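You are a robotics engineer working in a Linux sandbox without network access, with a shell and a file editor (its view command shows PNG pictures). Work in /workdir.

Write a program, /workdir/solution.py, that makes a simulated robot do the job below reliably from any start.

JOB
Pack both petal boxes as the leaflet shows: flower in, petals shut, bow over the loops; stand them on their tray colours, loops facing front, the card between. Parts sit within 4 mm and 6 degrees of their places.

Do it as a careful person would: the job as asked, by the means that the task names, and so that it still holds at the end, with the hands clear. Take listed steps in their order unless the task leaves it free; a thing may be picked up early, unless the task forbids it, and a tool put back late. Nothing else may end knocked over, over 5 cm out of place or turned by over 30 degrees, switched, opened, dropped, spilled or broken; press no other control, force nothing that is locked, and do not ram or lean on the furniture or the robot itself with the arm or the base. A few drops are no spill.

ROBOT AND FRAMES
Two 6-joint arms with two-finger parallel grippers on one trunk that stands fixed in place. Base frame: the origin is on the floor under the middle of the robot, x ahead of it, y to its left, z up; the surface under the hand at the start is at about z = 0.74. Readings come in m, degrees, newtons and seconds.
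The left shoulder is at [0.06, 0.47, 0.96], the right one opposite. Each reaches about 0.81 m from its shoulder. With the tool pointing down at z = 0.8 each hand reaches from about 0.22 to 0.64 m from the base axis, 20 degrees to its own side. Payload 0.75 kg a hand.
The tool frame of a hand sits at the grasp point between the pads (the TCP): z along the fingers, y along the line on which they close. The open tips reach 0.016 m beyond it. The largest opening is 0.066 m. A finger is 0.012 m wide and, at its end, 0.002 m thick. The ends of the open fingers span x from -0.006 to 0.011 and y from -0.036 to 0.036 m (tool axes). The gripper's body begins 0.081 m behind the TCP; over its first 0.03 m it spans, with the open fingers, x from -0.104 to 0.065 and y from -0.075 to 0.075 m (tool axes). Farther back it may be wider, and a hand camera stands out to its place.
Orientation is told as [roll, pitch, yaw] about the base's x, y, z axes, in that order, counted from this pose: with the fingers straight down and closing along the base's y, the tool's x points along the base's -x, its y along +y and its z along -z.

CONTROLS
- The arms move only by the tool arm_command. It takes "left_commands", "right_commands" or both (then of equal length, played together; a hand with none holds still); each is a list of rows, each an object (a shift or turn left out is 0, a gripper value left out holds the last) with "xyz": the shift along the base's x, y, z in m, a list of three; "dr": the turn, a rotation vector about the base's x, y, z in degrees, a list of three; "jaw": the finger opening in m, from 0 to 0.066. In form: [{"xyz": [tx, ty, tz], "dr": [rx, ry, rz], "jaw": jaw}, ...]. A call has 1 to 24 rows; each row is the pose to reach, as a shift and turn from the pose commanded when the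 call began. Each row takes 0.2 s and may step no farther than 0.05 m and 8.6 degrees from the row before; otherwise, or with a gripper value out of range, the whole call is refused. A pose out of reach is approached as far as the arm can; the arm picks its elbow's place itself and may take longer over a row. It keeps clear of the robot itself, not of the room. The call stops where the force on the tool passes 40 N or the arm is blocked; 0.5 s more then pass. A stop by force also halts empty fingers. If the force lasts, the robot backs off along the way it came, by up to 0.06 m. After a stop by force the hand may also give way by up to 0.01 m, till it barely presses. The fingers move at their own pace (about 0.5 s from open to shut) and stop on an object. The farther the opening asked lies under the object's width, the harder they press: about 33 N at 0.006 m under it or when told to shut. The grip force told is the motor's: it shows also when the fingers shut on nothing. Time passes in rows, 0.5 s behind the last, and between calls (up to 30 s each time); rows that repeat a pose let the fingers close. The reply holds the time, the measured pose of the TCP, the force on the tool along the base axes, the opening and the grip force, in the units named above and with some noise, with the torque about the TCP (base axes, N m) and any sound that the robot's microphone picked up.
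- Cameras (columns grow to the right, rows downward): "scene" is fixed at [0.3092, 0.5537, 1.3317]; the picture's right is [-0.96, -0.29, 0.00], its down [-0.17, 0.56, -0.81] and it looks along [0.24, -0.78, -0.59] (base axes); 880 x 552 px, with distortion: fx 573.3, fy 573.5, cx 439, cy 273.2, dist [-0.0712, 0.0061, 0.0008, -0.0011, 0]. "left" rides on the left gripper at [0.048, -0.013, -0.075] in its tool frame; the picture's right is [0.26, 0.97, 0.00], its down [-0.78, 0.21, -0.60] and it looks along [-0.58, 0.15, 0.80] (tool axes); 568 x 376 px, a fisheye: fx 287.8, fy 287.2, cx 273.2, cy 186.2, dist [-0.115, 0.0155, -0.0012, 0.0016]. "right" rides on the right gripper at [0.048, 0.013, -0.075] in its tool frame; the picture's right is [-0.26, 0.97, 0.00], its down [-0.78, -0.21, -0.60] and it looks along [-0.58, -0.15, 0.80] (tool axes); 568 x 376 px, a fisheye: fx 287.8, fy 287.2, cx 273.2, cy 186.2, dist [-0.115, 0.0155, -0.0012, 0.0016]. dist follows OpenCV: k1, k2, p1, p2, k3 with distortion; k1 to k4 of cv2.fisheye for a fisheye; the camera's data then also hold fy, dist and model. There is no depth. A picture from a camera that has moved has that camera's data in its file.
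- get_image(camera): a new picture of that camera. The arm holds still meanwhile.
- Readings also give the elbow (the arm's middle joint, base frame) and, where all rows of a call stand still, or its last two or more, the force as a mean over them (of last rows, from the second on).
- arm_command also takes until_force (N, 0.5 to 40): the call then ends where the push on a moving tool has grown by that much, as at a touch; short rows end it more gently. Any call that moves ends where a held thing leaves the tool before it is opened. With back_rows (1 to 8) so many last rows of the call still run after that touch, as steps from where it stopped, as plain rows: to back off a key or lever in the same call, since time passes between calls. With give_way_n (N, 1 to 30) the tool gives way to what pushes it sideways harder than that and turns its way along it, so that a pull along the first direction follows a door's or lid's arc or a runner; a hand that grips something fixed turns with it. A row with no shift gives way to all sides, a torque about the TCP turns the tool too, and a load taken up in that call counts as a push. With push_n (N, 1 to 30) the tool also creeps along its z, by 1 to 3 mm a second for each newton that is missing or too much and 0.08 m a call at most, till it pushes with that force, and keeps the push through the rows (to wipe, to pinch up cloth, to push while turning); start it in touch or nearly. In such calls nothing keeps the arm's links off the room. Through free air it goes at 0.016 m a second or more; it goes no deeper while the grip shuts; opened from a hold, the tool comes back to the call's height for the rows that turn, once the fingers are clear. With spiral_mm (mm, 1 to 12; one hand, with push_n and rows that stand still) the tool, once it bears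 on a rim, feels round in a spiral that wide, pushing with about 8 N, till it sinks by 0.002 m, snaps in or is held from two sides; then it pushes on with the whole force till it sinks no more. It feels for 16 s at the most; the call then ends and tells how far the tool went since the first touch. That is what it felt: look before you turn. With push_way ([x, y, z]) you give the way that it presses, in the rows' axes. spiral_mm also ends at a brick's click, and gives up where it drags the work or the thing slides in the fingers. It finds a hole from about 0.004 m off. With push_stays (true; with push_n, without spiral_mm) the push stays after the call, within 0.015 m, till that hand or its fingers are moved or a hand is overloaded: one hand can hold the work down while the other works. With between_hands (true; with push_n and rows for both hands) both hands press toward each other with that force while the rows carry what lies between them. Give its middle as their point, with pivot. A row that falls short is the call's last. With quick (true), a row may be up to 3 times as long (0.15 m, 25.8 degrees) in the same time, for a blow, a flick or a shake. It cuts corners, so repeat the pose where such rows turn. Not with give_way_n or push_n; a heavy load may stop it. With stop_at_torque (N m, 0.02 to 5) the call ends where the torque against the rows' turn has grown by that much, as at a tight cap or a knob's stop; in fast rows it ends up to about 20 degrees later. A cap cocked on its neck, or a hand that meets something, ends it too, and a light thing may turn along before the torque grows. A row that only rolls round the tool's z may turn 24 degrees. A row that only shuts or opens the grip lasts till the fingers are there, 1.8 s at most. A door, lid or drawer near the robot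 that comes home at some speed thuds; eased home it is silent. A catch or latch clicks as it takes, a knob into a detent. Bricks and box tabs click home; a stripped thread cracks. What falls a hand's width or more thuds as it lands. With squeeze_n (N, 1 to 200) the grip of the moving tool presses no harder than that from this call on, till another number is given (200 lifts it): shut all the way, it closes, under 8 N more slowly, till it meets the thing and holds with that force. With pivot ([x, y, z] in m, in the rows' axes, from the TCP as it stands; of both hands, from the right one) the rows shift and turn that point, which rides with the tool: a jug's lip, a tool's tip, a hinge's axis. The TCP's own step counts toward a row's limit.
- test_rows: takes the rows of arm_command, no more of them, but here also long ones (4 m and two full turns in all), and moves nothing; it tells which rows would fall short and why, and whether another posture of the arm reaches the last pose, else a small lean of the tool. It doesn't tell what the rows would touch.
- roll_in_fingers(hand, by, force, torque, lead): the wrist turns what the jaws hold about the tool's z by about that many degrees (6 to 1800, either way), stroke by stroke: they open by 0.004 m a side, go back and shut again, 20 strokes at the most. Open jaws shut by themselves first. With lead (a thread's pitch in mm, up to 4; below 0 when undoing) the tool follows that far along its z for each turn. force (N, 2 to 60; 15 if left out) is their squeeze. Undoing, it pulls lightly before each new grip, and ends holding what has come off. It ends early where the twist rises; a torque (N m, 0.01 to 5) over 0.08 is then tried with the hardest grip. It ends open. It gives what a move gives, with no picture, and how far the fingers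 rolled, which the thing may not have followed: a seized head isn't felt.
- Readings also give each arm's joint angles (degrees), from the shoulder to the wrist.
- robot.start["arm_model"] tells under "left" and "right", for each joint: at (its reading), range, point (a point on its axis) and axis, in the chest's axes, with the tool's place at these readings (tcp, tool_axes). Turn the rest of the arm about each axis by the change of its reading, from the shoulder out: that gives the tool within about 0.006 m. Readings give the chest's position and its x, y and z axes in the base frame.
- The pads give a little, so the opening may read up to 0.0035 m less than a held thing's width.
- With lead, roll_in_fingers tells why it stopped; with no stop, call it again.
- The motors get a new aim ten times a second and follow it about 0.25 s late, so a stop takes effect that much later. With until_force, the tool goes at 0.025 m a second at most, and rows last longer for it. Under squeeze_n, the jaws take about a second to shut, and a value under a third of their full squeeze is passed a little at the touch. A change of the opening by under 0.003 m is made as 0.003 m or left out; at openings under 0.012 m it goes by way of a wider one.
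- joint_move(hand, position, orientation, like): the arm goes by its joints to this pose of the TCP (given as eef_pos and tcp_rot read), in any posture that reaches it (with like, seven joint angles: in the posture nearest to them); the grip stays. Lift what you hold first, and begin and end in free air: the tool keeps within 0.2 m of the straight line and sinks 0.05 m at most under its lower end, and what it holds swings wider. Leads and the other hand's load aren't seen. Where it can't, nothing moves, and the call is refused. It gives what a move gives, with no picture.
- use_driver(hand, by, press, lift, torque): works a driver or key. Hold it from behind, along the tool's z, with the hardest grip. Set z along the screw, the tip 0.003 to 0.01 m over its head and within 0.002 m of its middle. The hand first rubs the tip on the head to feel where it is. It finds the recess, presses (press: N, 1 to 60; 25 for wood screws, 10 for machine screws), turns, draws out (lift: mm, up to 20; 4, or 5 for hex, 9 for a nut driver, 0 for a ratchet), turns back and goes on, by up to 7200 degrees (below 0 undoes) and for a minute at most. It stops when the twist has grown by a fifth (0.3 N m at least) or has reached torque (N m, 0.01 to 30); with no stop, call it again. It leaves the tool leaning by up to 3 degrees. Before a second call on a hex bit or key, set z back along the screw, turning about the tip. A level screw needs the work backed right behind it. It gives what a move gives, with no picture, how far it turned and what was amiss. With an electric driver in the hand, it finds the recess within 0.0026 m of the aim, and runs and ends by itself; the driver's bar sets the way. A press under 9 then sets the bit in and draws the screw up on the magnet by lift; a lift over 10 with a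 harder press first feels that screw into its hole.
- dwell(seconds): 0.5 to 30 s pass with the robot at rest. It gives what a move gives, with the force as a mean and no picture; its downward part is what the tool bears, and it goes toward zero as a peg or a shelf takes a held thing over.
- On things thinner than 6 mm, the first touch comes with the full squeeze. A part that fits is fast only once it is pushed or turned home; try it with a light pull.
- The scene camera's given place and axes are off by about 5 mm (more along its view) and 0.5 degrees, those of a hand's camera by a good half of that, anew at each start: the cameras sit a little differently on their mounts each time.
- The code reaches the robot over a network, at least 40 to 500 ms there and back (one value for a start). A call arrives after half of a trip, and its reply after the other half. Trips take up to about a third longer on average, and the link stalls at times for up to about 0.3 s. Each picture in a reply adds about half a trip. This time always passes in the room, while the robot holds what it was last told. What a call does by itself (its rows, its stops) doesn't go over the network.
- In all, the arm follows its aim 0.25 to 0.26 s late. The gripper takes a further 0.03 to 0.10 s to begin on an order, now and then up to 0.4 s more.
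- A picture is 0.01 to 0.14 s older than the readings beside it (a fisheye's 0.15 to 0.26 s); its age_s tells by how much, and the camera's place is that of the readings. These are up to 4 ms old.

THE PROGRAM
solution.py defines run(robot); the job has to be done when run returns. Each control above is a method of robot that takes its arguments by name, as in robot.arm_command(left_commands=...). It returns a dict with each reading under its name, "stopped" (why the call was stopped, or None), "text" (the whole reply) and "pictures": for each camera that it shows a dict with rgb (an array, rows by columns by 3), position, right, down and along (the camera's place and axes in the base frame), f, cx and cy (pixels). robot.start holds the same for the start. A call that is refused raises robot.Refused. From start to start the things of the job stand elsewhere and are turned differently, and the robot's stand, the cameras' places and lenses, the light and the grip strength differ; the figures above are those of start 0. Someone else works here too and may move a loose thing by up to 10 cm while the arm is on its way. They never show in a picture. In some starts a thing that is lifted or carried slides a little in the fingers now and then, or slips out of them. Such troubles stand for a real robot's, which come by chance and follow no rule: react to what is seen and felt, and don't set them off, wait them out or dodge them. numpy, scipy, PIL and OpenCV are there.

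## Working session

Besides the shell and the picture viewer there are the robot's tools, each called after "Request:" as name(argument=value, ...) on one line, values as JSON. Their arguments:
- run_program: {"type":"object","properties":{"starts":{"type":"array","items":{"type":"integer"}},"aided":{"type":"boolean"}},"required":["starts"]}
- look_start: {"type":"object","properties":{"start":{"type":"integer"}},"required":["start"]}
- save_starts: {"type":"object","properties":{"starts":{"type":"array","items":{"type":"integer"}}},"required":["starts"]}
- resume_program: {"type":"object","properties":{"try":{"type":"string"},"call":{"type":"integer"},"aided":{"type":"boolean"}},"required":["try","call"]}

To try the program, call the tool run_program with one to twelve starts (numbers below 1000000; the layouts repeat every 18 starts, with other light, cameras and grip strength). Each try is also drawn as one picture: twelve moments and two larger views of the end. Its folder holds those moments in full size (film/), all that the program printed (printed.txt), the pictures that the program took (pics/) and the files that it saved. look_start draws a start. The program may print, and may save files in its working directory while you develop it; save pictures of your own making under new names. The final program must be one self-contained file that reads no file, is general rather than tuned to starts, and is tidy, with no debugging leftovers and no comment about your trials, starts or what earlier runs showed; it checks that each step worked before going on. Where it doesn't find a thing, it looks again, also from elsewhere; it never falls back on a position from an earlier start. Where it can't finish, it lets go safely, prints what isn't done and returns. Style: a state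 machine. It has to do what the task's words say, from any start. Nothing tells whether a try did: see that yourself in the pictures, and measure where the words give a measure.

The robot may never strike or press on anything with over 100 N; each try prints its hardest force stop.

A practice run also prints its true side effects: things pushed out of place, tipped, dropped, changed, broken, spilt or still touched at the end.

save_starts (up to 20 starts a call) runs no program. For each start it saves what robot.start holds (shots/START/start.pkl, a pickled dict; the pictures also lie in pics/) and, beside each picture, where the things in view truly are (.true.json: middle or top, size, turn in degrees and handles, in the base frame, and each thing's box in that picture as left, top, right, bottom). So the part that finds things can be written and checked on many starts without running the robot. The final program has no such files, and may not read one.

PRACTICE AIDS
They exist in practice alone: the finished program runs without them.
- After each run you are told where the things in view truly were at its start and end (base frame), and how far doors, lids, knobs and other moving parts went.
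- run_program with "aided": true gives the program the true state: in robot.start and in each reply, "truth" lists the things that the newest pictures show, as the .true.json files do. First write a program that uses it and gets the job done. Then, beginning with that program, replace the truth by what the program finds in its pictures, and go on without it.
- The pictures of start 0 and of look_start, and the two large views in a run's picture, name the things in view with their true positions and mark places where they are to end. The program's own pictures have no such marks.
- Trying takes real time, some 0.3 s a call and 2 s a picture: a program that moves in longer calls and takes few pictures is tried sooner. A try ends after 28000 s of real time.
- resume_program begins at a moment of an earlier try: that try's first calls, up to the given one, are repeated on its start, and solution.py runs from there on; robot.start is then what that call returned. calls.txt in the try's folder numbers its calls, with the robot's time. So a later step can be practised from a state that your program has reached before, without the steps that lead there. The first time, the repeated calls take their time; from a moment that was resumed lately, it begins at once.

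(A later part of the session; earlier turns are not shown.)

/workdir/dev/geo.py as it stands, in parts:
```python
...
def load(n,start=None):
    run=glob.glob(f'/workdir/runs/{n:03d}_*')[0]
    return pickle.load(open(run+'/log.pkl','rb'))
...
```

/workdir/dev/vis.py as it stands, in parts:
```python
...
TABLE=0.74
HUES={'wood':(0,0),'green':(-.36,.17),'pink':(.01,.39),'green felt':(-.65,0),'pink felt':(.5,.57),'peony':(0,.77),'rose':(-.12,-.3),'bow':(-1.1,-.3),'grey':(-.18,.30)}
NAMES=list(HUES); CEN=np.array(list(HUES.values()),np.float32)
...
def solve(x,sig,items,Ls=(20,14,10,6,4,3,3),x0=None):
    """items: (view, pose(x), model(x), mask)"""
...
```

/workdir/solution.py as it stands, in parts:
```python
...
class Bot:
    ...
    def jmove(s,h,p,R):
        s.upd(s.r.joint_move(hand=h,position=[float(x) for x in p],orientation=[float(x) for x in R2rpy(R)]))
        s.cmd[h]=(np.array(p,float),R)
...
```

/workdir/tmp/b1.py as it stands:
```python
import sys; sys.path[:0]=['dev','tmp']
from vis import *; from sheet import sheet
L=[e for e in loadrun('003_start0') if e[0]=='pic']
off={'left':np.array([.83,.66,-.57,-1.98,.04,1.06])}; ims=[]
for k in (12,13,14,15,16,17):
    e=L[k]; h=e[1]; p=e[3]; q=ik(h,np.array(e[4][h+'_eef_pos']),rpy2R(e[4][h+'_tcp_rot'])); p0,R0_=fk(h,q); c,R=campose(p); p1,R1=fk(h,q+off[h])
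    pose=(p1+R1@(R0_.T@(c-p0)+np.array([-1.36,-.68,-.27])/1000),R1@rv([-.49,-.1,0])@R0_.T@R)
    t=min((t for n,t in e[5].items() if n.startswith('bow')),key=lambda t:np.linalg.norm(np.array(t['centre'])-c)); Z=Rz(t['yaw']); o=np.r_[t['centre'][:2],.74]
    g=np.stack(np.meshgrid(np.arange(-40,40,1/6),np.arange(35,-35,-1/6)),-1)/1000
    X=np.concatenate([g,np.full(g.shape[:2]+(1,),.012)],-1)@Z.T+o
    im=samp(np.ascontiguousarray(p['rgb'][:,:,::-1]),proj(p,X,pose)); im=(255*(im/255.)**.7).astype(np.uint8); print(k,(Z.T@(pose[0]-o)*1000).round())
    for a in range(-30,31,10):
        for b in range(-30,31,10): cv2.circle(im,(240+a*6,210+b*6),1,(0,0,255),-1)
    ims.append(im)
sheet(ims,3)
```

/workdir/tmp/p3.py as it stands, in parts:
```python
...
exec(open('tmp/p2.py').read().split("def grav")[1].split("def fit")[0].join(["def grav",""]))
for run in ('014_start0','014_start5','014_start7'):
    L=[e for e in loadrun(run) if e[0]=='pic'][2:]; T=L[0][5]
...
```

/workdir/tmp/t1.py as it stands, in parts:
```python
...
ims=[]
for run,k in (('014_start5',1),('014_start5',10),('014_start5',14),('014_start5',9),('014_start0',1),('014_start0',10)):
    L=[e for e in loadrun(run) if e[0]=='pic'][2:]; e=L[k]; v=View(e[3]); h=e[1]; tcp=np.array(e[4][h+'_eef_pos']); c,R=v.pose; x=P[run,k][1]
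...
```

View /workdir/tmp/s.png

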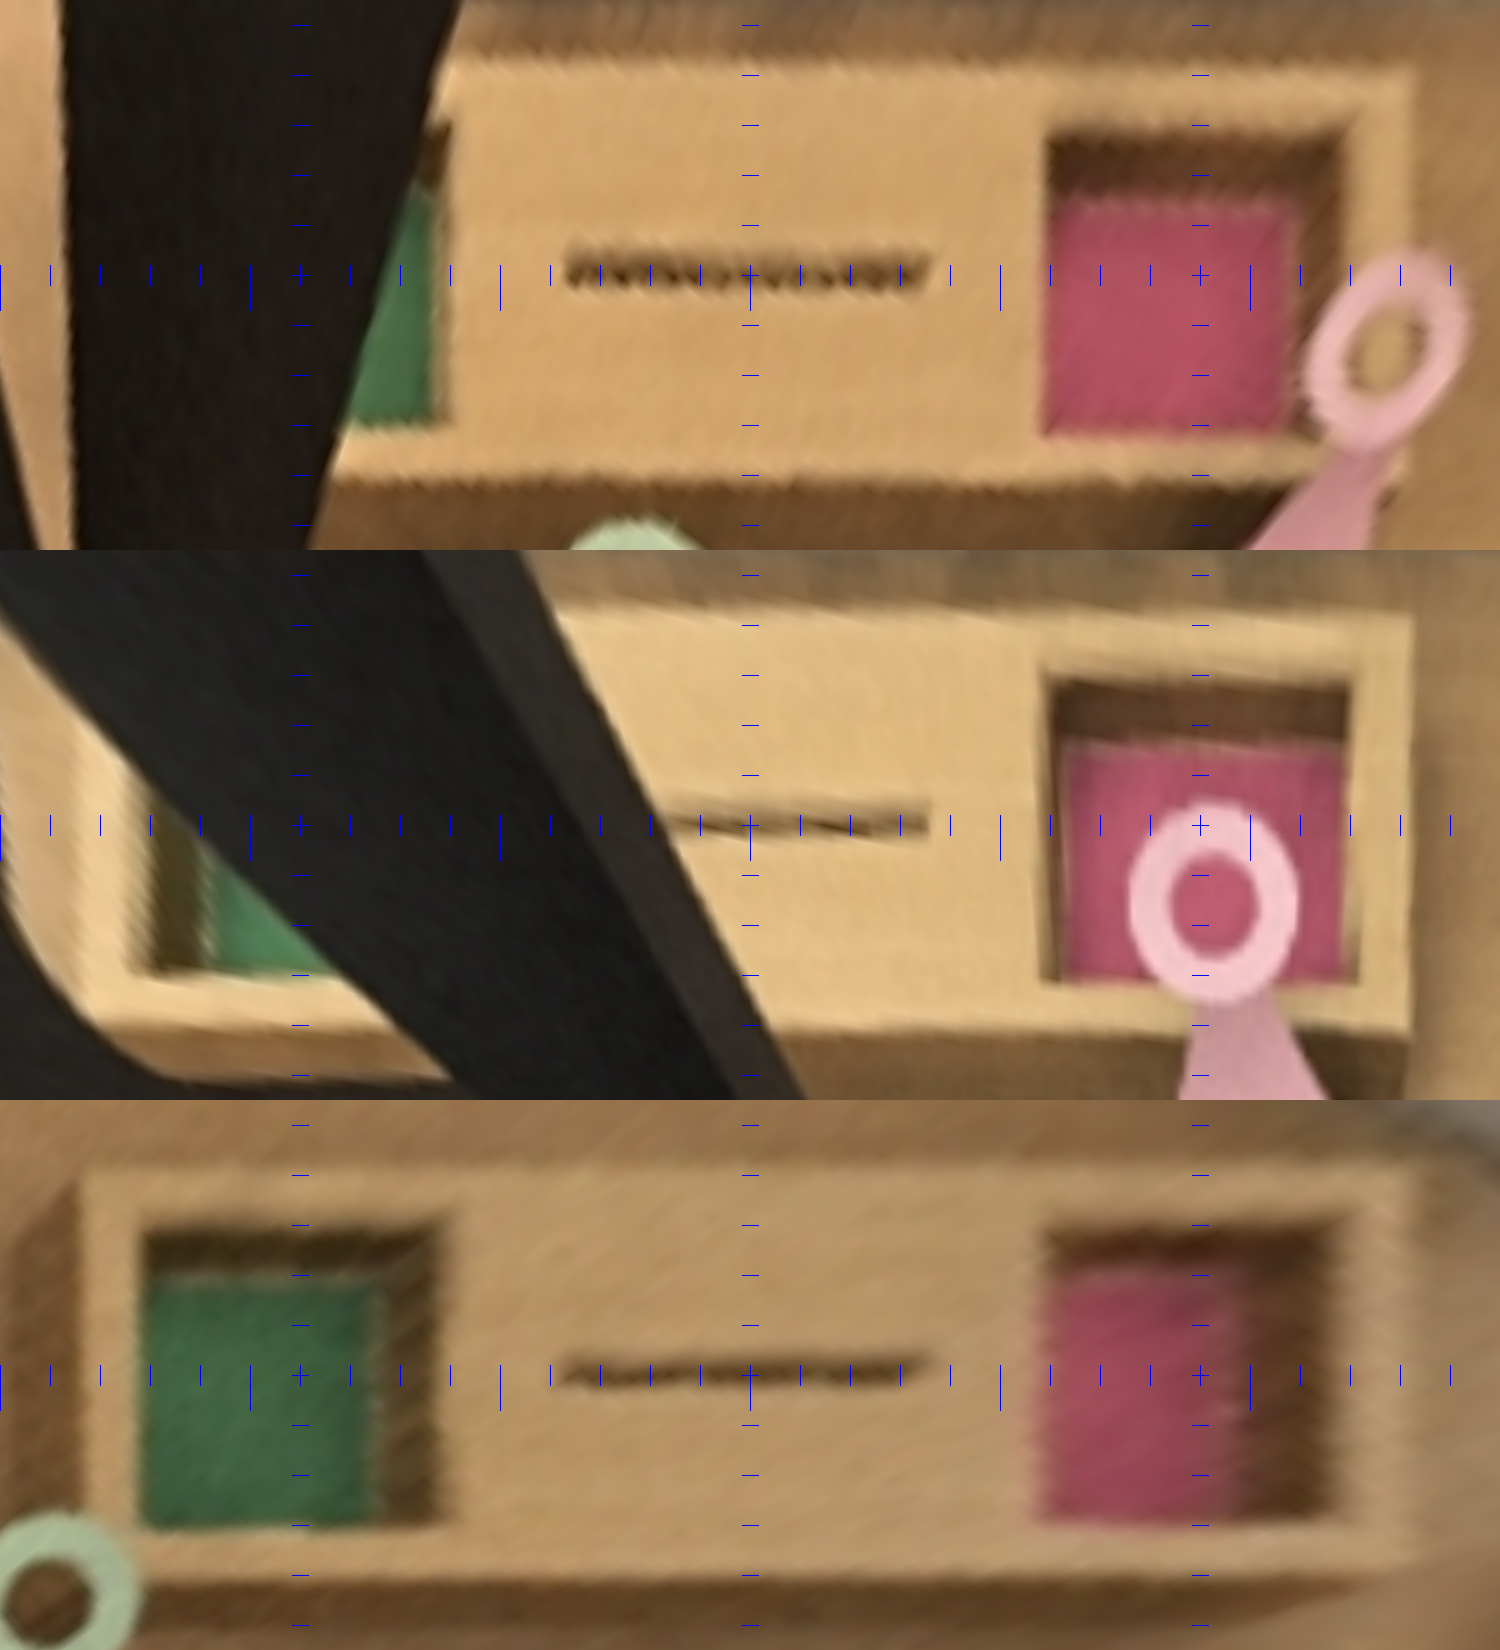

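```bash
cd /workdir; sed -i "s/off={'left':np.array(\[.83,.66,-.57,-1.98,.04,1.06\])}/off={'left':np.array([.83,.66,-.57,-1.98,.04,1.06]),'right':np.array([.12,.33,-.56,-2.2,2.13,.56])}/" tmp/b1.py; python3 tmp/b1.py && python3 -c "
import cv2; im=cv2.imread('/workdir/tmp/s.png'); cv2.imwrite('/workdir/tmp/s.png',cv2.resize(im,None,fx=.85,fy=.85,interpolation=cv2.INTER_AREA))"
```

```text
12 [ 35. -64. 181.]
13 [ 16.  78. 116.]
14 [ 17.  14. 139.]
15 [-77.  19. 116.]
16 [ 19. 122. 123.]
17 [-72. 101. 122.]
```

View /workdir/tmp/s.png

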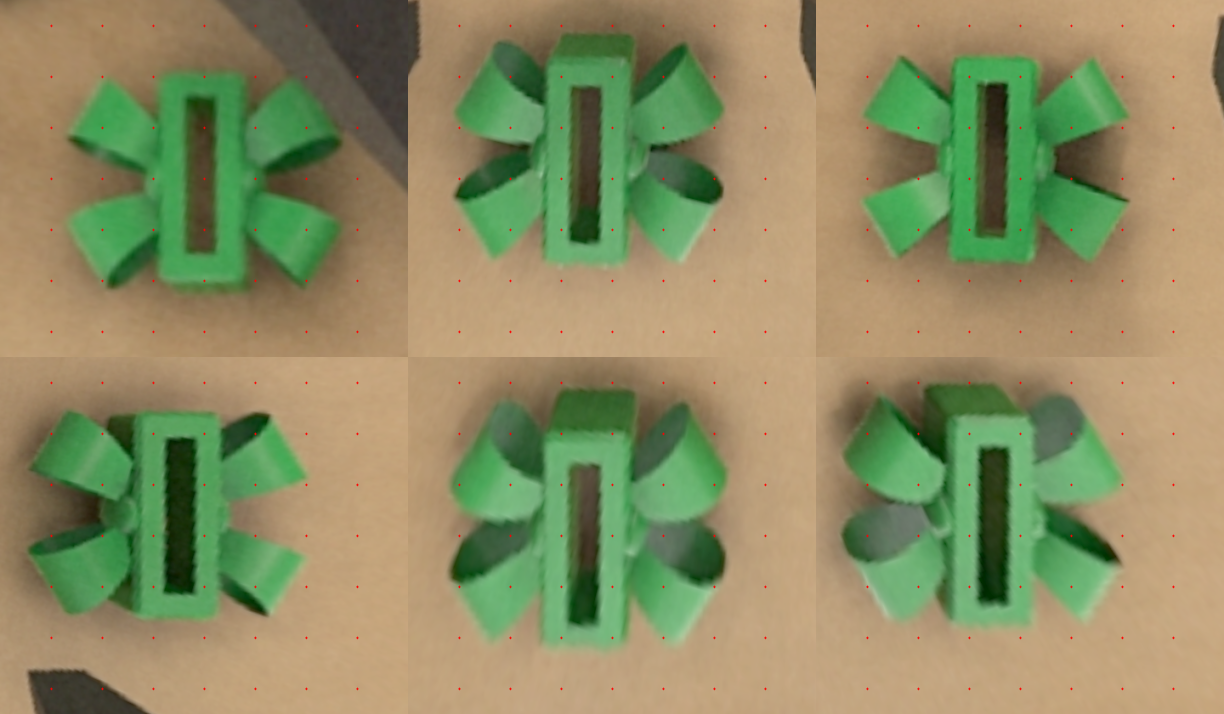

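```bash
cd /workdir
mkdir -p src; cat > src/a_core.py <<'EOF'
import cv2
import numpy as np
from scipy.interpolate import CubicSpline, PchipInterpolator

# Lengths are in m and angles in degrees unless a name or a comment says otherwise.
TABLE = 0.74
UP = np.array([0.0, 0.0, 1.0])
SIDE = {"left": -1, "right": 1}
OTHER = {"left": "right", "right": "left"}
OPEN = 0.066


class Trouble(Exception):
    """A step did not come out as it should."""


# ---------------------------------------------------------------- geometry

def turn(vector):
    return cv2.Rodrigues(np.radians(np.asarray(vector, float)))[0]


def turn_of(R):
    sine = np.array([R[2, 1] - R[1, 2], R[0, 2] - R[2, 0], R[1, 0] - R[0, 1]]) / 2
    size, cosine = np.linalg.norm(sine), (np.trace(R) - 1) / 2
    if size < 1e-7:
        return np.degrees(cv2.Rodrigues(R)[0].ravel())
    return sine / size * np.degrees(np.arctan2(size, cosine))


def Rz(angle):
    c, s = np.cos(np.radians(angle)), np.sin(np.radians(angle))
    return np.array([[c, -s, 0], [s, c, 0], [0, 0, 1]])


def Ry(angle):
    c, s = np.cos(np.radians(angle)), np.sin(np.radians(angle))
    return np.array([[c, 0, s], [0, 1, 0], [-s, 0, c]])


def wrap(angle, period=360):
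    return (angle + period / 2) % period - period / 2


def heading(vector):
    return np.degrees(np.arctan2(vector[1], vector[0]))


def squared(M):
    u, _, v = np.linalg.svd(M)
    return u @ v


DOWN = np.diag([-1.0, 1.0, -1.0])


def from_rpy(rpy):
    return Rz(rpy[2]) @ Ry(rpy[1]) @ turn([rpy[0], 0, 0]) @ DOWN


def to_rpy(R):
    M = R @ DOWN
    return np.degrees([np.arctan2(M[2, 1], M[2, 2]), -np.arcsin(np.clip(M[2, 0], -1, 1)),
                       np.arctan2(M[1, 0], M[0, 0])])


def pointing(toward, tilt, roll=0.0):
    """Tool axes with the fingers leaning by tilt toward a heading; at roll 0 the camera is underneath."""
    return Rz(toward) @ Ry(-tilt) @ Rz(roll) @ DOWN


# ---------------------------------------------------------------- the arms

UPPER_ARM, ELBOW_BEND, FOREARM, HAND = 0.3059, 11.31, 0.3, 0.2
JOINT_LOW = np.array([-170, -100, 22, -170, -102, -172])
JOINT_HIGH = np.array([170, 67, 172, 170, 122, 172])
TIP = np.array([0.0037, 0.0, 0.016])    # middle of the fingers' ends, tool frame


def shoulder(hand):
    return np.array([0.06, -0.47 * SIDE[hand], 0.96])


def links(hand, q):
    """Elbow, wrist and the tool's axes."""
    s = SIDE[hand]
    base = Rz(s * q[0])
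    fore = base @ Ry(q[1] + q[2])
    elbow = shoulder(hand) + UPPER_ARM * (base @ Ry(q[1] + ELBOW_BEND))[:, 2]
    return elbow, elbow + FOREARM * fore[:, 2], fore @ Rz(s * q[3]) @ Ry(q[4]) @ Rz(s * q[5])


def forward(hand, q):
    _, wrist, R = links(hand, q)
    return wrist + HAND * R[:, 2], R


def postures(hand, p, R):
    """The joint angles, for both ways of the wrist, that put the tool at this pose."""
    s = SIDE[hand]
    w = p - HAND * R[:, 2] - shoulder(hand)
    d = np.linalg.norm(w)
    if not 0.05 < d < UPPER_ARM + FOREARM:
        return []
    bend = np.degrees(np.arccos((d * d - UPPER_ARM ** 2 - FOREARM ** 2) / (2 * UPPER_ARM * FOREARM)))
    lean = np.degrees(np.arccos(w[2] / d) - np.arccos((d * d + UPPER_ARM ** 2 - FOREARM ** 2) / (2 * UPPER_ARM * d)))
    M = (Rz(heading(w)) @ Ry(lean + bend)).T @ R
    a, b, c = heading(M[:, 2]), np.degrees(np.arccos(np.clip(M[2, 2], -1, 1))), heading([-M[2, 0], M[2, 1]])
    arm = [s * heading(w), lean - ELBOW_BEND, bend + ELBOW_BEND]
    return [np.array(arm + [s * a, b, s * c]), np.array(arm + [wrap(s * a + 180), -b, wrap(s * c + 180)])]


def nearest_posture(hand, p, R, near):
    found = [near + wrap(q - near) for q in postures(hand, p, R)]
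    return min(found, key=lambda q: np.abs(q - near).sum()) if found else None


def within_limits(q):
    return q is not None and bool(np.all(q > JOINT_LOW) and np.all(q < JOINT_HIGH))


def between(start, end, step, angle_step):
    """Poses along a straight line, without the first."""
    spin = turn_of(end[1] @ start[1].T)
    n = max(1, int(np.ceil(max(np.linalg.norm(end[0] - start[0]) / step, np.linalg.norm(spin) / angle_step))))
    return [(start[0] + (end[0] - start[0]) * i / n, turn(spin * i / n) @ start[1]) for i in range(1, n + 1)]


class Arm:
    """One arm, with a model of its joints' sag and friction that learns from every free move."""

    def __init__(self, hand, reading):
        self.hand = hand
        self.offset = np.zeros(6)          # true joint angles less the readings
        self.learnt = np.zeros((2, 6))     # extra lag of each joint, going down and going up
        self.read(reading)
        self.command = self.read_pose

    def read(self, reading):
        hand = self.hand
        self.read_pose = np.array(reading[hand + "_eef_pos"]), from_rpy(reading[hand + "_tcp_rot"])
        told = np.delete(reading[hand + "_joint angles"], 2)
        q = nearest_posture(hand, *self.read_pose, told)
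        self.q = q if q is not None and np.abs(q - told).max() < 0.5 else told
        self.width = reading[hand + "_gripper_width"]
        self.force = np.array(reading[hand + "_wrist_force"])

    @property
    def pose(self):
        return forward(self.hand, self.q + self.offset)

    def lag(self, q, way):
        """How far each joint stays from its command while it moves in this way (-1 to 1)."""
        s = SIDE[self.hand]
        elbow, wrist, R = links(self.hand, q)
        out, fore = Rz(s * q[0])[:, 0], (wrist - elbow) / FOREARM
        at_elbow = out @ (0.39 * fore + 0.09 * R[:, 2])
        at_shoulder = at_elbow + 2 * out @ (elbow - shoulder(self.hand))
        weight = np.cross(R[:, 2], -UP)
        pitch_axis = R @ Rz(-s * q[5])[:, 1]
        sag = np.array([0, 1.48 * at_shoulder, 1.27 * at_elbow, 0.65 * s * fore @ weight, 0.3 * pitch_axis @ weight, 0])
        friction = np.array([0.16, 0.17 + 0.87 * abs(at_shoulder), 0.48, 0.17, 0.2, 0.18])
        return sag - friction * way + self.learnt[0] * (1 - way) / 2 + self.learnt[1] * (1 + way) / 2

    def joint_path(self, poses, q=None):
        """True joint angles along the poses, or None where the arm cannot follow them."""
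        q = self.q + self.offset if q is None else q
        path = []
        for p, R in poses:
            nxt = nearest_posture(self.hand, p, R, q)
            if not within_limits(nxt) or np.abs(nxt - q).max() > 35:
                return None
            path.append(nxt)
            q = nxt
        return path

    def commands(self, path):
        """The poses to command so that the joints run along the path, and the way in which each ends."""
        last, way, out = self.q, np.zeros(6), []
        for true in path:
            q = true - self.offset
            if np.abs(q - last).max() > 1e-6:
                way = np.tanh((q - last) / 0.04)
            out.append(forward(self.hand, q - self.lag(q, way)))
            last = q
        return out, way

    def learn(self, goal, way):
        miss = self.q + self.offset - goal
        if np.abs(miss).max() < 2.5:
            for side, moved in enumerate((way < -0.7, way > 0.7)):
                self.learnt[side] += 0.35 * np.clip(miss, -0.6, 0.6) * moved


class Arms:
    """Moves both arms by true poses."""

    def __init__(self, robot):
        self.robot = robot
        self.arm = {hand: Arm(hand, robot.start) for hand in SIDE}

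    def __getitem__(self, hand):
        return self.arm[hand]

    def take(self, reply):
        for arm in self.arm.values():
            arm.read(reply)
        return reply

    def play(self, plans, free=True, **options):
        """Run rows of (true joint angles, jaw) for each hand; gives the reason for a stop, or None."""
        rows, ways = {}, {}
        for hand, plan in plans.items():
            poses, ways[hand] = self[hand].commands([q for q, _ in plan])
            rows[hand], last = [], self[hand].command
            for pose, (_, jaw) in zip(poses, plan):
                rows[hand] += [(*piece, jaw) for piece in between(last, pose, 0.048, 8.3)]
                last = pose
        count = max(len(r) for r in rows.values())
        for first in range(0, count, 24):
            call, ends = {}, {}
            for hand, poses in rows.items():
                piece = (poses + poses[-1:] * count)[first:min(first + 24, count)]
                p0, R0 = self[hand].command
                call[hand + "_commands"] = [
                    {"xyz": (p - p0).tolist(), "dr": turn_of(R @ R0.T).tolist(), **({} if jaw is None else {"jaw": float(jaw)})}
                    for p, R, jaw in piece]
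                ends[hand] = piece[-1][:2]
            reply = self.take(self.robot.arm_command(**call, **options))
            stop = reply["stopped"] or next((key for key in reply if "out of reach" in key), None)
            for hand in rows:
                self[hand].command = self[hand].read_pose if stop else ends[hand]
            if stop:
                return stop
        if free:
            for hand, plan in plans.items():
                self[hand].learn(plan[-1][0], ways[hand])
        return None

    def plan(self, hand, waypoints, step=0.03, angle_step=6.0):
        """Rows along straight lines through waypoints (position, axes) or (position, axes, jaw)."""
        poses, jaws, last = [], [], self[hand].pose
        for point in waypoints:
            line = between(last, point[:2], step, angle_step)
            poses += line
            jaws += [point[2] if len(point) > 2 else None] * len(line)
            last = point[:2]
        path = self[hand].joint_path(poses)
        if path is None:
            raise Trouble(f"the {hand} arm cannot follow a path")
        return list(zip(path, jaws))

    def move(self, hand, *waypoints, step=0.03, **options):
        return self.play({hand: self.plan(hand, waypoints, step)}, **options)

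    def settle(self, goals, within=0.0008, tries=3):
        """Correct small misses of the poses {hand: (position, axes)}."""
        for _ in range(tries):
            off = {hand: goal for hand, goal in goals.items() if np.linalg.norm(self[hand].pose[0] - goal[0]) > within}
            if not off:
                return
            self.play({hand: self.plan(hand, [goal]) * 2 for hand, goal in off.items()})

    def jaw(self, hand, width, rows=1, **options):
        self.take(self.robot.arm_command(**{hand + "_commands": [{"jaw": float(width)}] * rows}, **options))
        return self[hand].width

    def jump(self, hand, q):
        """Go by the joints to these true angles."""
        arm = self[hand]
        told = q - arm.offset
        p, R = forward(hand, told)
        reply = self.take(self.robot.joint_move(hand=hand, position=p.tolist(), orientation=to_rpy(R).tolist(),
                                                like=np.insert(told, 2, 0.0).tolist()))
        arm.command = arm.read_pose if reply["stopped"] else (p, R)
        return reply["stopped"]


EOF
cat > src/b_vision.py <<'EOF'
# ---------------------------------------------------------------- pictures

# Colours as (log red/green, log blue/green), counted from those of the table's wood.
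HUES = {"wood": (0, 0), "green": (-0.36, 0.17), "pink": (0.01, 0.39), "green felt": (-0.65, 0), "pink felt": (0.5, 0.57),
        "peony": (0, 0.77), "rose": (-0.12, -0.3), "bow": (-1.0, -0.28), "grey": (-0.18, 0.3)}
HUE_INDEX = {name: i for i, name in enumerate(HUES)}
HAND_CAMERA = {
    "left": (np.array([0.0481, -0.0127, -0.0748]),
             squared([[0.2561, -0.7755, -0.5771], [0.9667, 0.2056, 0.1527], [0, -0.5969, 0.8023]])),
    "right": (np.array([0.0481, 0.0127, -0.0748]),
              squared([[-0.2561, -0.7755, -0.5771], [0.9667, -0.2056, -0.1527], [0, -0.5969, 0.8023]]))}


def sample(image, uv):
    uv = np.clip(uv, -100, 5000).astype(np.float32)
    return cv2.remap(image, uv[..., 0], uv[..., 1], cv2.INTER_LINEAR, borderMode=cv2.BORDER_CONSTANT, borderValue=0)


class Lens:
    def __init__(self, picture):
        self.fisheye = picture["model"] == "fisheye"
        self.f = np.array([picture["f"], picture["fy"]])
        self.centre = np.array([picture["cx"], picture["cy"]])
        self.dist = picture["dist"]
        height, width = picture["rgb"].shape[:2]
        self.grid = self.rays(np.stack(np.meshgrid(np.arange(width), np.arange(height)), -1)).astype(np.float32)

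    def _spread(self, t):
        d, t2 = self.dist, t * t
        return 1 + t2 * (d[0] + t2 * (d[1] + t2 * (d[2] + t2 * d[3])))

    def _warp(self, x, y):
        d, r2 = self.dist, x * x + y * y
        k = 1 + r2 * (d[0] + r2 * (d[1] + r2 * d[4]))
        return np.stack([x * k + 2 * d[2] * x * y + d[3] * (r2 + 2 * x * x),
                         y * k + d[2] * (r2 + 2 * y * y) + 2 * d[3] * x * y], -1)

    def project(self, points, pose):
        X = (points - pose[0]) @ pose[1]
        if self.fisheye:
            r = np.hypot(X[..., 0], X[..., 1]) + 1e-12
            t = np.arctan2(r, X[..., 2])
            return X[..., :2] * (t * self._spread(t) / r)[..., None] * self.f + self.centre
        flat = np.clip(X[..., :2] / np.maximum(X[..., 2:], 1e-3), -1.5, 1.5)
        return self._warp(flat[..., 0], flat[..., 1]) * self.f + self.centre

    def rays(self, uv):
        seen = (np.asarray(uv, float) - self.centre) / self.f
        if self.fisheye:
            t = bent = np.linalg.norm(seen, axis=-1, keepdims=True) + 1e-12
            for _ in range(12):
                t = bent / self._spread(t)
            return np.concatenate([seen / bent * np.sin(t), np.cos(t)], -1)
        flat = seen
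        for _ in range(8):
            flat = flat + seen - self._warp(flat[..., 0], flat[..., 1])
        rays = np.concatenate([flat, np.ones_like(flat[..., :1])], -1)
        return rays / np.linalg.norm(rays, axis=-1, keepdims=True)


def on_level(pose, rays, z=TABLE):
    """Where the rays of a camera meet a level plane."""
    d = rays @ pose[1].T
    return pose[0] + d * ((z - pose[0][2]) / np.minimum(d[..., 2], -1e-3))[..., None]


class View:
    """A picture whose pixels are sorted by colour."""

    def __init__(self, camera, picture, lens, arm=None, wood=None):
        self.camera, self.lens = camera, lens
        self.q, self.width = (arm.q, arm.width) if arm else (None, None)
        self.told = np.array(picture["position"]), squared(np.transpose([picture[k] for k in ("right", "down", "along")]))
        self.rgb = cv2.GaussianBlur(picture["rgb"].astype(np.float32), (0, 0), 0.7)
        log = np.log(self.rgb + 4)
        colour = np.stack([log[..., 0] - log[..., 1], log[..., 2] - log[..., 1], log[..., 1]], -1)
        X, few = on_level(self.told, lens.grid[::4, ::4]), colour[::4, ::4]
        table = ((X[..., 0] > 0.22) & (X[..., 0] < 0.68) & (np.abs(X[..., 1]) < 0.6) & (few[..., 2] > 4)
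                 & (few[..., 0] > 0.08) & (few[..., 1] < -0.24) & (few[..., 1] > -0.55))
        self.wood = np.median(few[table], 0) if table.sum() > 300 or wood is None else wood
        self.hue, self.light = colour[..., :2] - self.wood[:2], colour[..., 2] - self.wood[2]
        self.kind = ((self.hue[:, :, None] - np.float32(list(HUES.values()))) ** 2).sum(-1).argmin(-1)
        pale = np.isin(self.kind, [HUE_INDEX[name] for name in ("grey", "pink", "green")])
        self.dark = (self.light < -0.62) & pale | (self.light < -1.2) & (self.kind != HUE_INDEX["bow"]) | (self.light < -2)

    def mask(self, *names):
        return np.isin(self.kind, [HUE_INDEX[name] for name in names]) & ~self.dark

    def refine(self, points, normals):
        """Move edge points to where the colour is halfway between its two sides."""
        colours = sample(self.rgb, points[:, None] + normals[:, None] * np.linspace(-2.5, 2.5, 11)[:, None])
        change = colours[:, :1] - colours[:, -1:]
        share = np.clip(((colours - colours[:, -1:]) * change).sum(-1) / ((change * change).sum(-1) + 1e-6), 0, 1)
        return points + normals * ((share[:, 1:] + share[:, :-1]).sum(1) / 4 - 2.5)[:, None]

    def normals(self, points, tangents, pose):
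        uv = self.lens.project(points, pose)
        along = self.lens.project(points + 0.01 * tangents, pose) - uv
        return uv, along[:, ::-1] * [1, -1] / (np.linalg.norm(along, axis=1, keepdims=True) + 1e-12)

    def draw(self, quads, pose, zoom=1):
        image = np.zeros(np.multiply(self.dark.shape, zoom), np.uint8)
        for quad in np.round((self.lens.project(quads, pose) * zoom + (zoom - 1) / 2) * 8).astype(np.int32):
            cv2.fillConvexPoly(image, quad, 255, 8, 3)
        return image

    def match(self, shape, pose, mask, reach, hidden=None):
        """Pair the outline of a shape with edges of the mask, up to reach pixels away.

        Gives the indices of the shape's points, the edge points, the normals, and how many points are in sight.
        """
        quads, points, tangents = shape
        uv, n = self.normals(points, tangents, pose)
        filled = sample(self.draw(quads, pose, 2), (uv[:, None] + n[:, None] * np.array([-2.2, -0.9, 0.9, 2.2])[:, None]) * 2 + 0.5) > 128
        outward, inward = (filled == [1, 1, 0, 0]).all(1), (filled == [0, 0, 1, 1]).all(1)
        n[inward] *= -1
        index = np.nonzero(outward | inward)[0]
        if not len(index):
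            return index, uv[:0], n[:0], 0
        uv, n, k = uv[index], n[index], np.arange(-reach - 3, reach + 4.0)
        line = uv[:, None] + n[:, None] * k[:, None]
        inside = sample(mask.astype(np.float32), line)
        clear = sample((~self.dark if hidden is None else ~self.dark & ~hidden).astype(np.float32), line)
        span = len(k) - 6
        clear = np.min([clear[:, i:i + span] for i in range(7)], 0) > 0.7
        step = clear * sum(inside[:, i:i + span] - inside[:, i + 4:i + 4 + span] for i in range(3)) / 3
        best = (step - 0.3 * np.abs(k[3:-3]) / reach).argmax(1)
        good = step[np.arange(len(best)), best] > 0.6
        edge = self.refine(uv + n * k[3:-3][best][:, None], n)
        return index[good], edge[good], n[good], int((good | clear[:, reach]).sum())


# ---------------------------------------------------------------- shapes: (quads, edge points, their tangents)

def strip(a, b, across=0):
    """The surface between two polylines."""
    a, b = np.asarray(a, float), np.asarray(b, float)
    points = [(a[:-1] + a[1:]) / 2, (b[:-1] + b[1:]) / 2] + [a + (b - a) * (i + 0.5) / across for i in range(across)]
    tangents = [a[1:] - a[:-1], b[1:] - b[:-1]] + [b - a] * across
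    return np.stack([a[:-1], a[1:], b[1:], b[:-1]], 1), np.vstack(points), np.vstack(tangents)


def joined(shapes):
    return tuple(np.concatenate(part) for part in zip(*shapes))


def placed(shape, R, p):
    return shape[0] @ R.T + p, shape[1] @ R.T + p, shape[2] @ R.T


def outline(corners, per_side):
    corners = np.asarray(corners, float)
    t = np.linspace(0, len(corners), len(corners) * per_side + 1)
    return np.stack([np.interp(t, np.arange(len(corners) + 1), np.append(c, c[0])) for c in corners.T], 1)


def rectangle(half_x, half_y, z, per_side=6):
    return outline([[half_x, half_y, z], [-half_x, half_y, z], [-half_x, -half_y, z], [half_x, -half_y, z]], per_side)


def petal_shape(height, knots, inward, half_width):
    """A shut petal from its profile in mm; x runs inward from the crease and z up."""
    t = np.linspace(0, 1, 17)
    edge = np.c_[CubicSpline(knots, inward)(t), PchipInterpolator(knots, half_width)(t), t * height] / 1000
    return strip(edge, edge * [1, -1, 1], 5)


CIRCLE = np.array([[0, np.sin(t), np.cos(t)] for t in np.linspace(0, 2 * np.pi, 25)])
CREASE = np.array([0.028, 0, 0.0007])
RING, RING_RADIUS = np.array([0.0265, 0, 0.0701]), 0.0139
SIDE_PETAL = petal_shape(51.8, [0, 0.15, 0.3, 0.45, 0.6, 0.75, 0.88, 0.96, 1], [0, 0, 0.3, 1, 2.6, 5.5, 9.9, 14, 16.7],
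                         [26.6, 26.1, 25.7, 24.8, 23.3, 20.1, 15.4, 9.7, 5.5])
LOOP_PETAL = joined([petal_shape(62.9, [0, 0.15, 0.3, 0.45, 0.6, 0.75, 0.88, 1], [0, -0.8, -0.5, 0.8, 4, 10, 18.4, 28.9],
                                 [26.5, 26.5, 26.1, 24.7, 21.5, 16, 9.6, 4]),
                     strip(RING + CIRCLE * RING_RADIUS, RING + CIRCLE * 0.0073)])
BOX_FLOOR = (rectangle(0.028, 0.028, 0.0007, 1)[None, :4], np.zeros((0, 3)), np.zeros((0, 3)))


def petal_frame(k, angle):
    """Axes and origin of a petal in its box; petals 0 and 2, on the box's x, carry the loops."""
    return Rz(90 * k) @ Ry(angle) @ np.diag([-1.0, 1, 1]), Rz(90 * k) @ CREASE


def box_shape(v):
    """v: x, y, yaw, z and the four petals' angles."""
    petals = [placed(SIDE_PETAL if k % 2 else LOOP_PETAL, *petal_frame(k, v[4 + k])) for k in range(4)]
    return placed(joined(petals + [BOX_FLOOR]), Rz(v[2]), np.array([v[0], v[1], v[3]]))


def make_bow():
    slot, collar = (0.00285, 0.01525), (0.00825, 0.0205)
    rings = [rectangle(*size, z) for size, z in ((slot, 0), (slot, BOW_HEIGHT), (collar, BOW_HEIGHT), (collar, 0))]
    parts = [strip(rings[i - 1], rings[i]) for i in range(4)]
    out = (1 - CIRCLE[::2, 2:]) / 2
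    rise = UP * (0.0065 + 0.0058 * CIRCLE[::2, 1:2] * (0.55 + 0.75 * out))
    near, far = (np.array(a) + out * (np.array(b) - a) + rise
                 for a, b in (([0.009, 0.002, 0], [0.0265, 0.009, 0]), ([0.0055, 0.008, 0], [0.0195, 0.0205, 0])))
    parts += [strip(near * [i, j, 1], far * [i, j, 1], 3) for i in (-1, 1) for j in (-1, 1)]
    knots = [strip(CIRCLE[::3, [2, 1, 0]] * 0.0038 + [x, 0, 0.006], np.tile([x, 0, 0.006], (9, 1))) for x in (-0.008, 0.008)]
    return joined(parts + knots)


BOW_HEIGHT = 0.012
BOW = make_bow()
POCKET_AT, POCKET_HALF, POCKET_FLOOR, TRAY_TOP = 0.09, 0.0297, 0.007, 0.018


def bow_shape(v):
    """v: x, y, yaw, z; the slot runs along the bow's y."""
    return placed(BOW, Rz(v[2]), np.array([v[0], v[1], v[3]]))


# ---------------------------------------------------------------- the fingers, seen by their own camera

def finger_edges(width):
    """Points on the outlines of both fingers, their tangents, and a point inside the finger for each."""
    lines = (([8.79, 0, 15.9], [-1.34, 0, 15.88], np.linspace(0.25, 0.75, 5)),
             ([-1.34, 0, 15.88], [-22.31, 5.33, -48], np.linspace(0.06, 0.6, 16)),
             ([9.07, 1.86, 14.13], [20.41, 23.05, -39.5], np.linspace(0.06, 0.7, 16)))
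    side = np.array([0, width / 2, 0])
    points = np.vstack([a + np.subtract(b, a) * t[:, None] for a, b, t in lines]) / 1000 + side
    tangents = np.vstack([np.tile(np.subtract(b, a), (len(t), 1)) for a, b, t in lines]) / 1000
    inner = np.tile(side + [0.004, 0.005, -0.008], (len(points), 1))
    return [np.vstack([part, part * [1, -1, 1]]) for part in (points, tangents, inner)]


def mounted(hand, mount):
    return HAND_CAMERA[hand][0] + mount[:3], turn(mount[3:]) @ HAND_CAMERA[hand][1]


def find_mount(view):
    """How the camera sits on its hand, from the outline of the open fingers."""
    spread = np.array([0.003] * 3 + [0.25] * 3)
    points, tangents, inner = finger_edges(view.width)
    z = np.zeros(6)
    for reach in (25, 20, 12, 8, 5, 3, 3):
        pose = mounted(view.camera, z * spread)
        uv, n = view.normals(points, tangents, pose)
        n *= np.sign(((uv - view.lens.project(inner, pose)) * n).sum(1))[:, None]
        k = np.arange(-reach - 2, reach + 3.0)
        red = sample(view.rgb[..., 0], uv[:, None] + n[:, None] * k[:, None])
        rise = (red[:, 4:] + red[:, 3:-1] - red[:, 1:-3] - red[:, :-4]) / 2 * (red[:, :-4] < 95)
        good = rise.max(1) > 30
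        edge = view.refine(uv + n * k[2:-2][rise.argmax(1)][:, None], n)

        def misses(z):
            return ((view.lens.project(points, mounted(view.camera, z * spread)) - edge) * n).sum(1)[good]
        r = misses(z)
        J = np.transpose([(misses(z + 1e-3 * e) - r) / 1e-3 for e in np.eye(6)])
        w = 1 / (max(reach / 3, 0.7) ** 2 + r * r)
        z = z - np.linalg.solve((J.T * w) @ J + np.eye(6), (J.T * w) @ r + z)
    return z * spread, int((np.abs(r) < 0.7).sum())


# ---------------------------------------------------------------- what is known of the arms and the things

class World:
    """A Kalman filter over the cameras' and joints' errors and the things' places, fed with outlines."""

    WOBBLE = [0.0006] * 3 + [0.15] * 3     # what a hand's pose differs by from picture to picture

    def __init__(self):
        self.at, self.x, self.P = {}, np.zeros(0), np.zeros((0, 0))
        self.put("wobble", np.zeros(6), self.WOBBLE)
        self.put("scene", np.zeros(6), [0.005] * 3 + [0.5] * 3)
        for hand in SIDE:
            self.put(hand, np.zeros(6), [0.8, 0.7, 0.7, 1.8, 1.8, 1.8])
            self.put(hand + " mount", np.zeros(6), [0.003] * 3 + [0.3] * 3)

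    def __getitem__(self, name):
        return self.x[self.at[name]].copy()

    def __contains__(self, name):
        return name in self.at

    def put(self, name, value, spread):
        if name not in self.at:
            self.at[name] = np.arange(len(value)) + len(self.x)
            self.x, self.P = np.pad(self.x, (0, len(value))), np.pad(self.P, (0, len(value)))
        i = self.at[name]
        self.x[i] = value
        self.P[i], self.P[:, i] = 0, 0
        self.P[i, i] = np.square(spread)

    def loosen(self, name, spread):
        i = self.at[name]
        self.P[i, i] += np.square(spread)

    def spread(self, name):
        return np.sqrt(np.diag(self.P)[self.at[name]])

    def camera(self, view, x=None):
        x = self.x if x is None else x
        if view.camera == "scene":
            error = x[self.at["scene"]]
            return view.told[0] + error[:3], turn(error[3:]) @ view.told[1]
        p, R = forward(view.camera, view.q + x[self.at[view.camera]])
        wobble = x[self.at["wobble"]]
        p, R = p + wobble[:3], turn(wobble[3:]) @ R
        at, axes = mounted(view.camera, x[self.at[view.camera + " mount"]])
        return p + R @ at, R @ axes

    def fit(self, view, parts, reaches=(10, 6, 4, 3, 3)):
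        """Fit parts (name, shape of its values, matcher) to a view; gives the new state and each part's score."""
        self.put("wobble", np.zeros(6), self.WOBBLE)
        lens_names = ["scene"] if view.camera == "scene" else ["wobble", view.camera, view.camera + " mount"]
        lens_index = np.concatenate([self.at[name] for name in lens_names])
        index = np.unique(np.concatenate([lens_index] + [self.at[name] for name, _, _ in parts]))
        scale = np.sqrt(np.diag(self.P))[index]
        prior = np.linalg.inv(self.P[np.ix_(index, index)] / np.outer(scale, scale) + 1e-9 * np.eye(len(index)))
        x, scores = self.x.copy(), {}
        for reach in reaches:
            pose = self.camera(view, x)
            nudged = {i: x + 1e-3 * s * (np.arange(len(x)) == i) for i, s in zip(index, scale)}
            poses = {i: self.camera(view, nudged[i]) for i in lens_index}
            rs, Js = [], []
            for name, shape_of, matcher in parts:
                shape = shape_of(x[self.at[name]])
                which, edge, normals, in_sight = matcher(view, shape, pose, reach)
                points = shape[1][which]
                uv = view.lens.project(points, pose)
                J = np.zeros((len(which), len(index)))
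                for column, i in enumerate(index):
                    if i in poses:
                        J[:, column] = ((view.lens.project(points, poses[i]) - uv) * normals).sum(1) / 1e-3
                    elif i in self.at[name]:
                        moved = shape_of(nudged[i][self.at[name]])[1][which]
                        J[:, column] = ((view.lens.project(moved, pose) - uv) * normals).sum(1) / 1e-3
                rs.append(((uv - edge) * normals).sum(1))
                Js.append(J)
                good, seen = scores.get(name, (0, 0)) if reach is None else (0, 0)
                scores[name] = (good + int((np.abs(rs[-1]) < 1.3).sum()), seen + in_sight)
            r, J = np.concatenate(rs), np.vstack(Js)
            now, step, soft = (x - self.x)[index] / scale, np.zeros(len(index)), max(0.6, reach / 6)
            for _ in range(5):
                w = 1 / (9 * (soft ** 2 + (r + J @ step) ** 2))
                information = (J.T * w) @ J + prior
                step = -np.linalg.solve(information, (J.T * w) @ r + prior @ now)
            x[index] += step * scale
        change = (x - self.x)[index] / scale
        gain = (self.P[:, index] / scale) @ prior
        P = self.P - gain @ (np.linalg.inv(prior) - np.linalg.inv(information)) @ gain.T
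        return self.x + gain @ change, (P + P.T) / 2, scores, float(change @ prior @ change)


def by_colour(*names, hidden=None):
    return lambda view, shape, pose, reach: view.match(shape, pose, view.mask(*names), reach, hidden)


EOF
cat > dev/x.py <<'EOF'
# ---- experiment helpers
import pickle
np.set_printoptions(precision=2,suppress=True,linewidth=200)
LOG=[]; TRUTH={}
def _truth(r):
    for t in r.get('truth',[]) or []:
        n=t['name']
        if n=='ribbon bow':
            ks=[k for k in TRUTH if k.startswith('bow')]; d=[np.linalg.norm(np.array(TRUTH[k]['centre'])-t['centre']) for k in ks]
            n=ks[int(np.argmin(d))] if len(ks)==2 or (d and min(d)<0.01) else 'bow%d'%len(ks)
        TRUTH[n]=t
class Spy:
    def __init__(s,robot):
        s.r=robot; s.start=robot.start; s.Refused=robot.Refused; s.last=robot.start; s.n=0; _truth(robot.start)
        LOG.append(('start',{k:v for k,v in robot.start.items() if k!='text'}))
    def __getattr__(s,name):
        f=getattr(s.r,name)
        def call(**kw):
            r=f(**kw); s.n+=1; _truth(r)
            if name=='get_image': LOG.append(('pic',kw['camera'],'c%d'%s.n,r['pictures'][kw['camera']],{k:v for k,v in s.last.items() if k not in('pictures','text','truth')},dict(TRUTH)))
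            elif 'left_eef_pos' in r:
                s.last=r; LOG.append(('move',{k:v for k,v in r.items() if k not in('pictures','text')},name,kw))
                extra={k:v for k,v in r.items() if k not in s.start and 'allow a turn' not in k and 'mean force' not in k and k!='truth'}
                if extra or r['stopped']: print('  call',s.n,'stopped',r['stopped'],extra)
            return r
        return call
def save(): pickle.dump(LOG,open('log.pkl','wb'))
def petals(col):
    x=TRUTH[col+' favour box']; out=[None]*4
    for n in ('left','right','front loop','back loop'):
        t=TRUTH.get(f'{col} box {n} petal')
        if t: out[int(round((heading(np.subtract(t['pivot'],x['centre']))-x['yaw'])/90))%4]=t['now']
    return out
def st(col,tag=''):
    x=TRUTH[col+' favour box']; print(tag,'box',x['centre'],x['yaw'],x['tilt'],'petals',petals(col))
def tbox(col):
    x=TRUTH[col+' favour box']; return np.r_[x['centre'][:2],x['yaw'],x['centre'][2],[72 if a is None else a for a in petals(col)]]
class X:
    def __init__(s,robot):
        s.robot=Spy(robot); s.arms=Arms(s.robot); s.w=World(); s.lens={}
    def view(s,cam,p=None):
        if p is None: p=s.robot.get_image(camera=cam)['pictures'][cam]
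        if cam not in s.lens: s.lens[cam]=Lens(p)
        return View(cam,p,s.lens[cam],s.arms.arm.get(cam))
    def mount(s,v):
        m,n=find_mount(v); s.w.put(v.camera+' mount',m,[.0006]*3+[.15]*3); print('mount',v.camera,m*[1e3,1e3,1e3,1,1,1],n)
    def fit(s,v,parts,reaches=(10,6,4,3,3)):
        s.w.x,s.w.P,sc,m=s.w.fit(v,parts,reaches)
        for h in SIDE: s.arms[h].offset=s.w[h]
        print('  fit',v.camera,sc,'%.0f'%m)
    def boxes(s,v,cols=('green','pink'),reaches=(10,6,4,3,3)): s.fit(v,[(c+' box',box_shape,by_colour(c)) for c in cols],reaches)
    def jump(s,h,p,R,flip=0):
        q=postures(h,np.array(p,float),R)[flip]; assert within_limits(q),q; return s.arms.jump(h,q)
def look_pose(h,target,R,dist,up=0.12):
    c,A=HAND_CAMERA[h]; d=A[:,2]-up*A[:,1]; return np.array(target)-R@(c+d/np.linalg.norm(d)*dist)
EOF
cat > mk.sh <<'EOF'
#!/bin/bash
# ./mk.sh dev/eN.py -> experiment ; ./mk.sh -> final
cd /workdir
if [ -n "$1" ]; then cat src/a_core.py src/b_vision.py dev/x.py "$@" > solution.py; else cat src/*.py > solution.py; fi
python3 -c "import ast;ast.parse(open('solution.py').read())"
EOF
chmod +x mk.sh
cat > tmp/k1.py <<'EOF'
exec(open('src/a_core.py').read()+open('src/b_vision.py').read()+open('dev/x.py').read())
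import time
for run in ('014_start0','014_start5','014_start7'):
    L=[e for e in pickle.load(open(f'runs/{run}/log.pkl','rb')) if e[0]=='pic']; TRUTH.clear(); TRUTH.update(L[2][5]); w=World(); lens={}; t0=time.time()
    for c in('green','pink'): w.put(c+' box',tbox(c)+np.r_[.003,-.003,2,0,0,0,0,0],[.01,.01,5,1e-4,.3,.3,.3,.3])
    for k in [0,1,2,16,3,17,4,18,5,19,6,20,12,23]:
        e=L[k]; h=e[1]; lens.setdefault(h,Lens(e[3])); v=View(h,e[3],lens[h],Arm(h,e[4]))
        if k<2: m,n=find_mount(v); w.put(h+' mount',m,[.0006]*3+[.15]*3)
        w.x,w.P,sc,m=w.fit(v,[(c+' box',box_shape,by_colour(c)) for c in('green','pink')],(30,25,20,14,10,6,4,3,3) if k in(0,1,2,16) else (10,6,4,3,3))
        if k in(1,16,17,19,23): print(k,sc,'%.0f'%m,w['left'],w['right'],[((w[c+' box']-tbox(c))[:3]*[1e3,1e3,1]) for c in('green','pink')])
    print(time.time()-t0)
EOF
python3 tmp/k1.py
```

```text
1 {'green box': (66, 67), 'pink box': (224, 224)} 3 [ 0.07  0.13 -0.07 -1.37  0.2   0.46] [ 0.03  0.16  0.01 -2.05  1.54 -0.19] [array([-1.59,  0.34,  0.07]), array([-1.01, -2.03, -0.2 ])]
16 {'green box': (61, 79), 'pink box': (216, 221)} 2 [ 0.84  0.22 -0.08 -2.17 -0.45  0.77] [ 0.23  0.37 -0.3  -1.98  1.99  0.65] [array([-0.27, -0.18, -0.72]), array([-3.  , -2.47, -0.85])]
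17 {'green box': (16, 47), 'pink box': (218, 219)} 0 [ 1.06  0.3  -0.23 -2.15 -0.29  1.09] [ 0.11  0.32 -0.26 -1.98  2.05  0.4 ] [array([-1.02, -0.98, -0.64]), array([-3.13, -3.12, -0.73])]
19 {'green box': (116, 134), 'pink box': (205, 210)} 1 [ 1.06  0.35 -0.34 -2.02 -0.22  1.  ] [ 0.05  0.17 -0.13 -2.07  2.04  0.41] [array([-1.28, -1.72, -0.68]), array([-3.69, -3.94, -0.77])]
23 {'green box': (49, 49), 'pink box': (223, 229)} 1 [ 1.08  0.42 -0.42 -1.98 -0.15  1.01] [ 0.01  0.18 -0.11 -2.08  2.03  0.41] [array([-1.6 , -2.01, -0.68]), array([-3.87, -4.09, -0.76])]
1.6819665431976318
1 {'green box': (113, 114), 'pink box': (191, 199)} 2 [ 0.58 -0.22 -0.12 -0.59 -0.88 -2.55] [ 0.03 -0.1  -0.11  0.59 -0.84 -1.36] [array([ 1.72, -1.33,  1.68]), array([ 4.23, -1.02,  0.95])]
16 {'green box': (123, 125), 'pink box': (202, 206)} 2 [ 0.66 -0.1  -0.12 -1.29 -1.52 -3.07] [-0.38  0.06 -0.24  1.   -0.99 -1.12] [array([5.19, 0.88, 0.54]), array([ 5.81, -0.73,  0.19])]
17 {'green box': (225, 230), 'pink box': (187, 192)} 1 [ 0.6  -0.   -0.21 -1.35 -1.59 -3.3 ] [-0.45  0.08 -0.31  0.97 -0.95 -1.01] [array([5.79, 0.94, 0.33]), array([ 5.88, -0.99,  0.02])]
19 {'green box': (27, 27), 'pink box': (127, 128)} 0 [ 0.53  0.08 -0.31 -1.31 -1.64 -3.47] [-0.5   0.06 -0.28  0.96 -0.95 -1.01] [array([6.14, 0.57, 0.26]), array([ 6.06, -1.39, -0.02])]
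23 {'green box': (95, 95), 'pink box': (177, 178)} 1 [ 0.51  0.02 -0.18 -1.28 -1.74 -3.44] [-0.5   0.11 -0.37  0.96 -0.98 -1.1 ] [array([6.25, 0.95, 0.35]), array([ 6.48, -0.93,  0.07])]
1.6217358112335205
1 {'green box': (3, 3), 'pink box': (120, 143)} 2 [-0.13  0.03 -0.06  0.86  0.42  0.06] [ 0.27  0.09  0.1  -1.17 -0.19 -1.24] [array([ 0.8 , -2.86,  0.49]), array([ 0.95, -2.59, -0.49])]
16 {'green box': (47, 82), 'pink box': (217, 228)} 1 [-0.43  0.05 -0.22  1.04  0.85 -0.21] [ 0.2   0.06  0.21 -0.91 -0.1  -1.39] [array([-0.18, -1.24,  0.49]), array([-1.38, -2.34, -0.37])]
17 {'green box': (36, 69), 'pink box': (136, 205)} 1 [-0.48  0.06 -0.26  1.08  0.92 -0.24] [ 0.24  0.02  0.28 -1.07 -0.23 -1.43] [array([ 0.02, -0.97,  0.58]), array([-0.81, -2.35, -0.27])]
19 {'green box': (100, 207), 'pink box': (100, 170)} 2 [-0.63  0.12 -0.34  1.09  0.98 -0.33] [ 0.08  0.22 -0.08 -0.96 -0.06 -1.76] [array([ 0.74, -0.21,  0.65]), array([ 0.19, -1.49, -0.17])]
23 {'green box': (7, 34), 'pink box': (189, 198)} 0 [-0.65  0.06 -0.23  1.1   0.93 -0.33] [ 0.2   0.29 -0.2  -0.95 -0.01 -1.67] [array([0.43, 0.35, 0.68]), array([-0.03, -1.02, -0.15])]
1.5356173515319824
```

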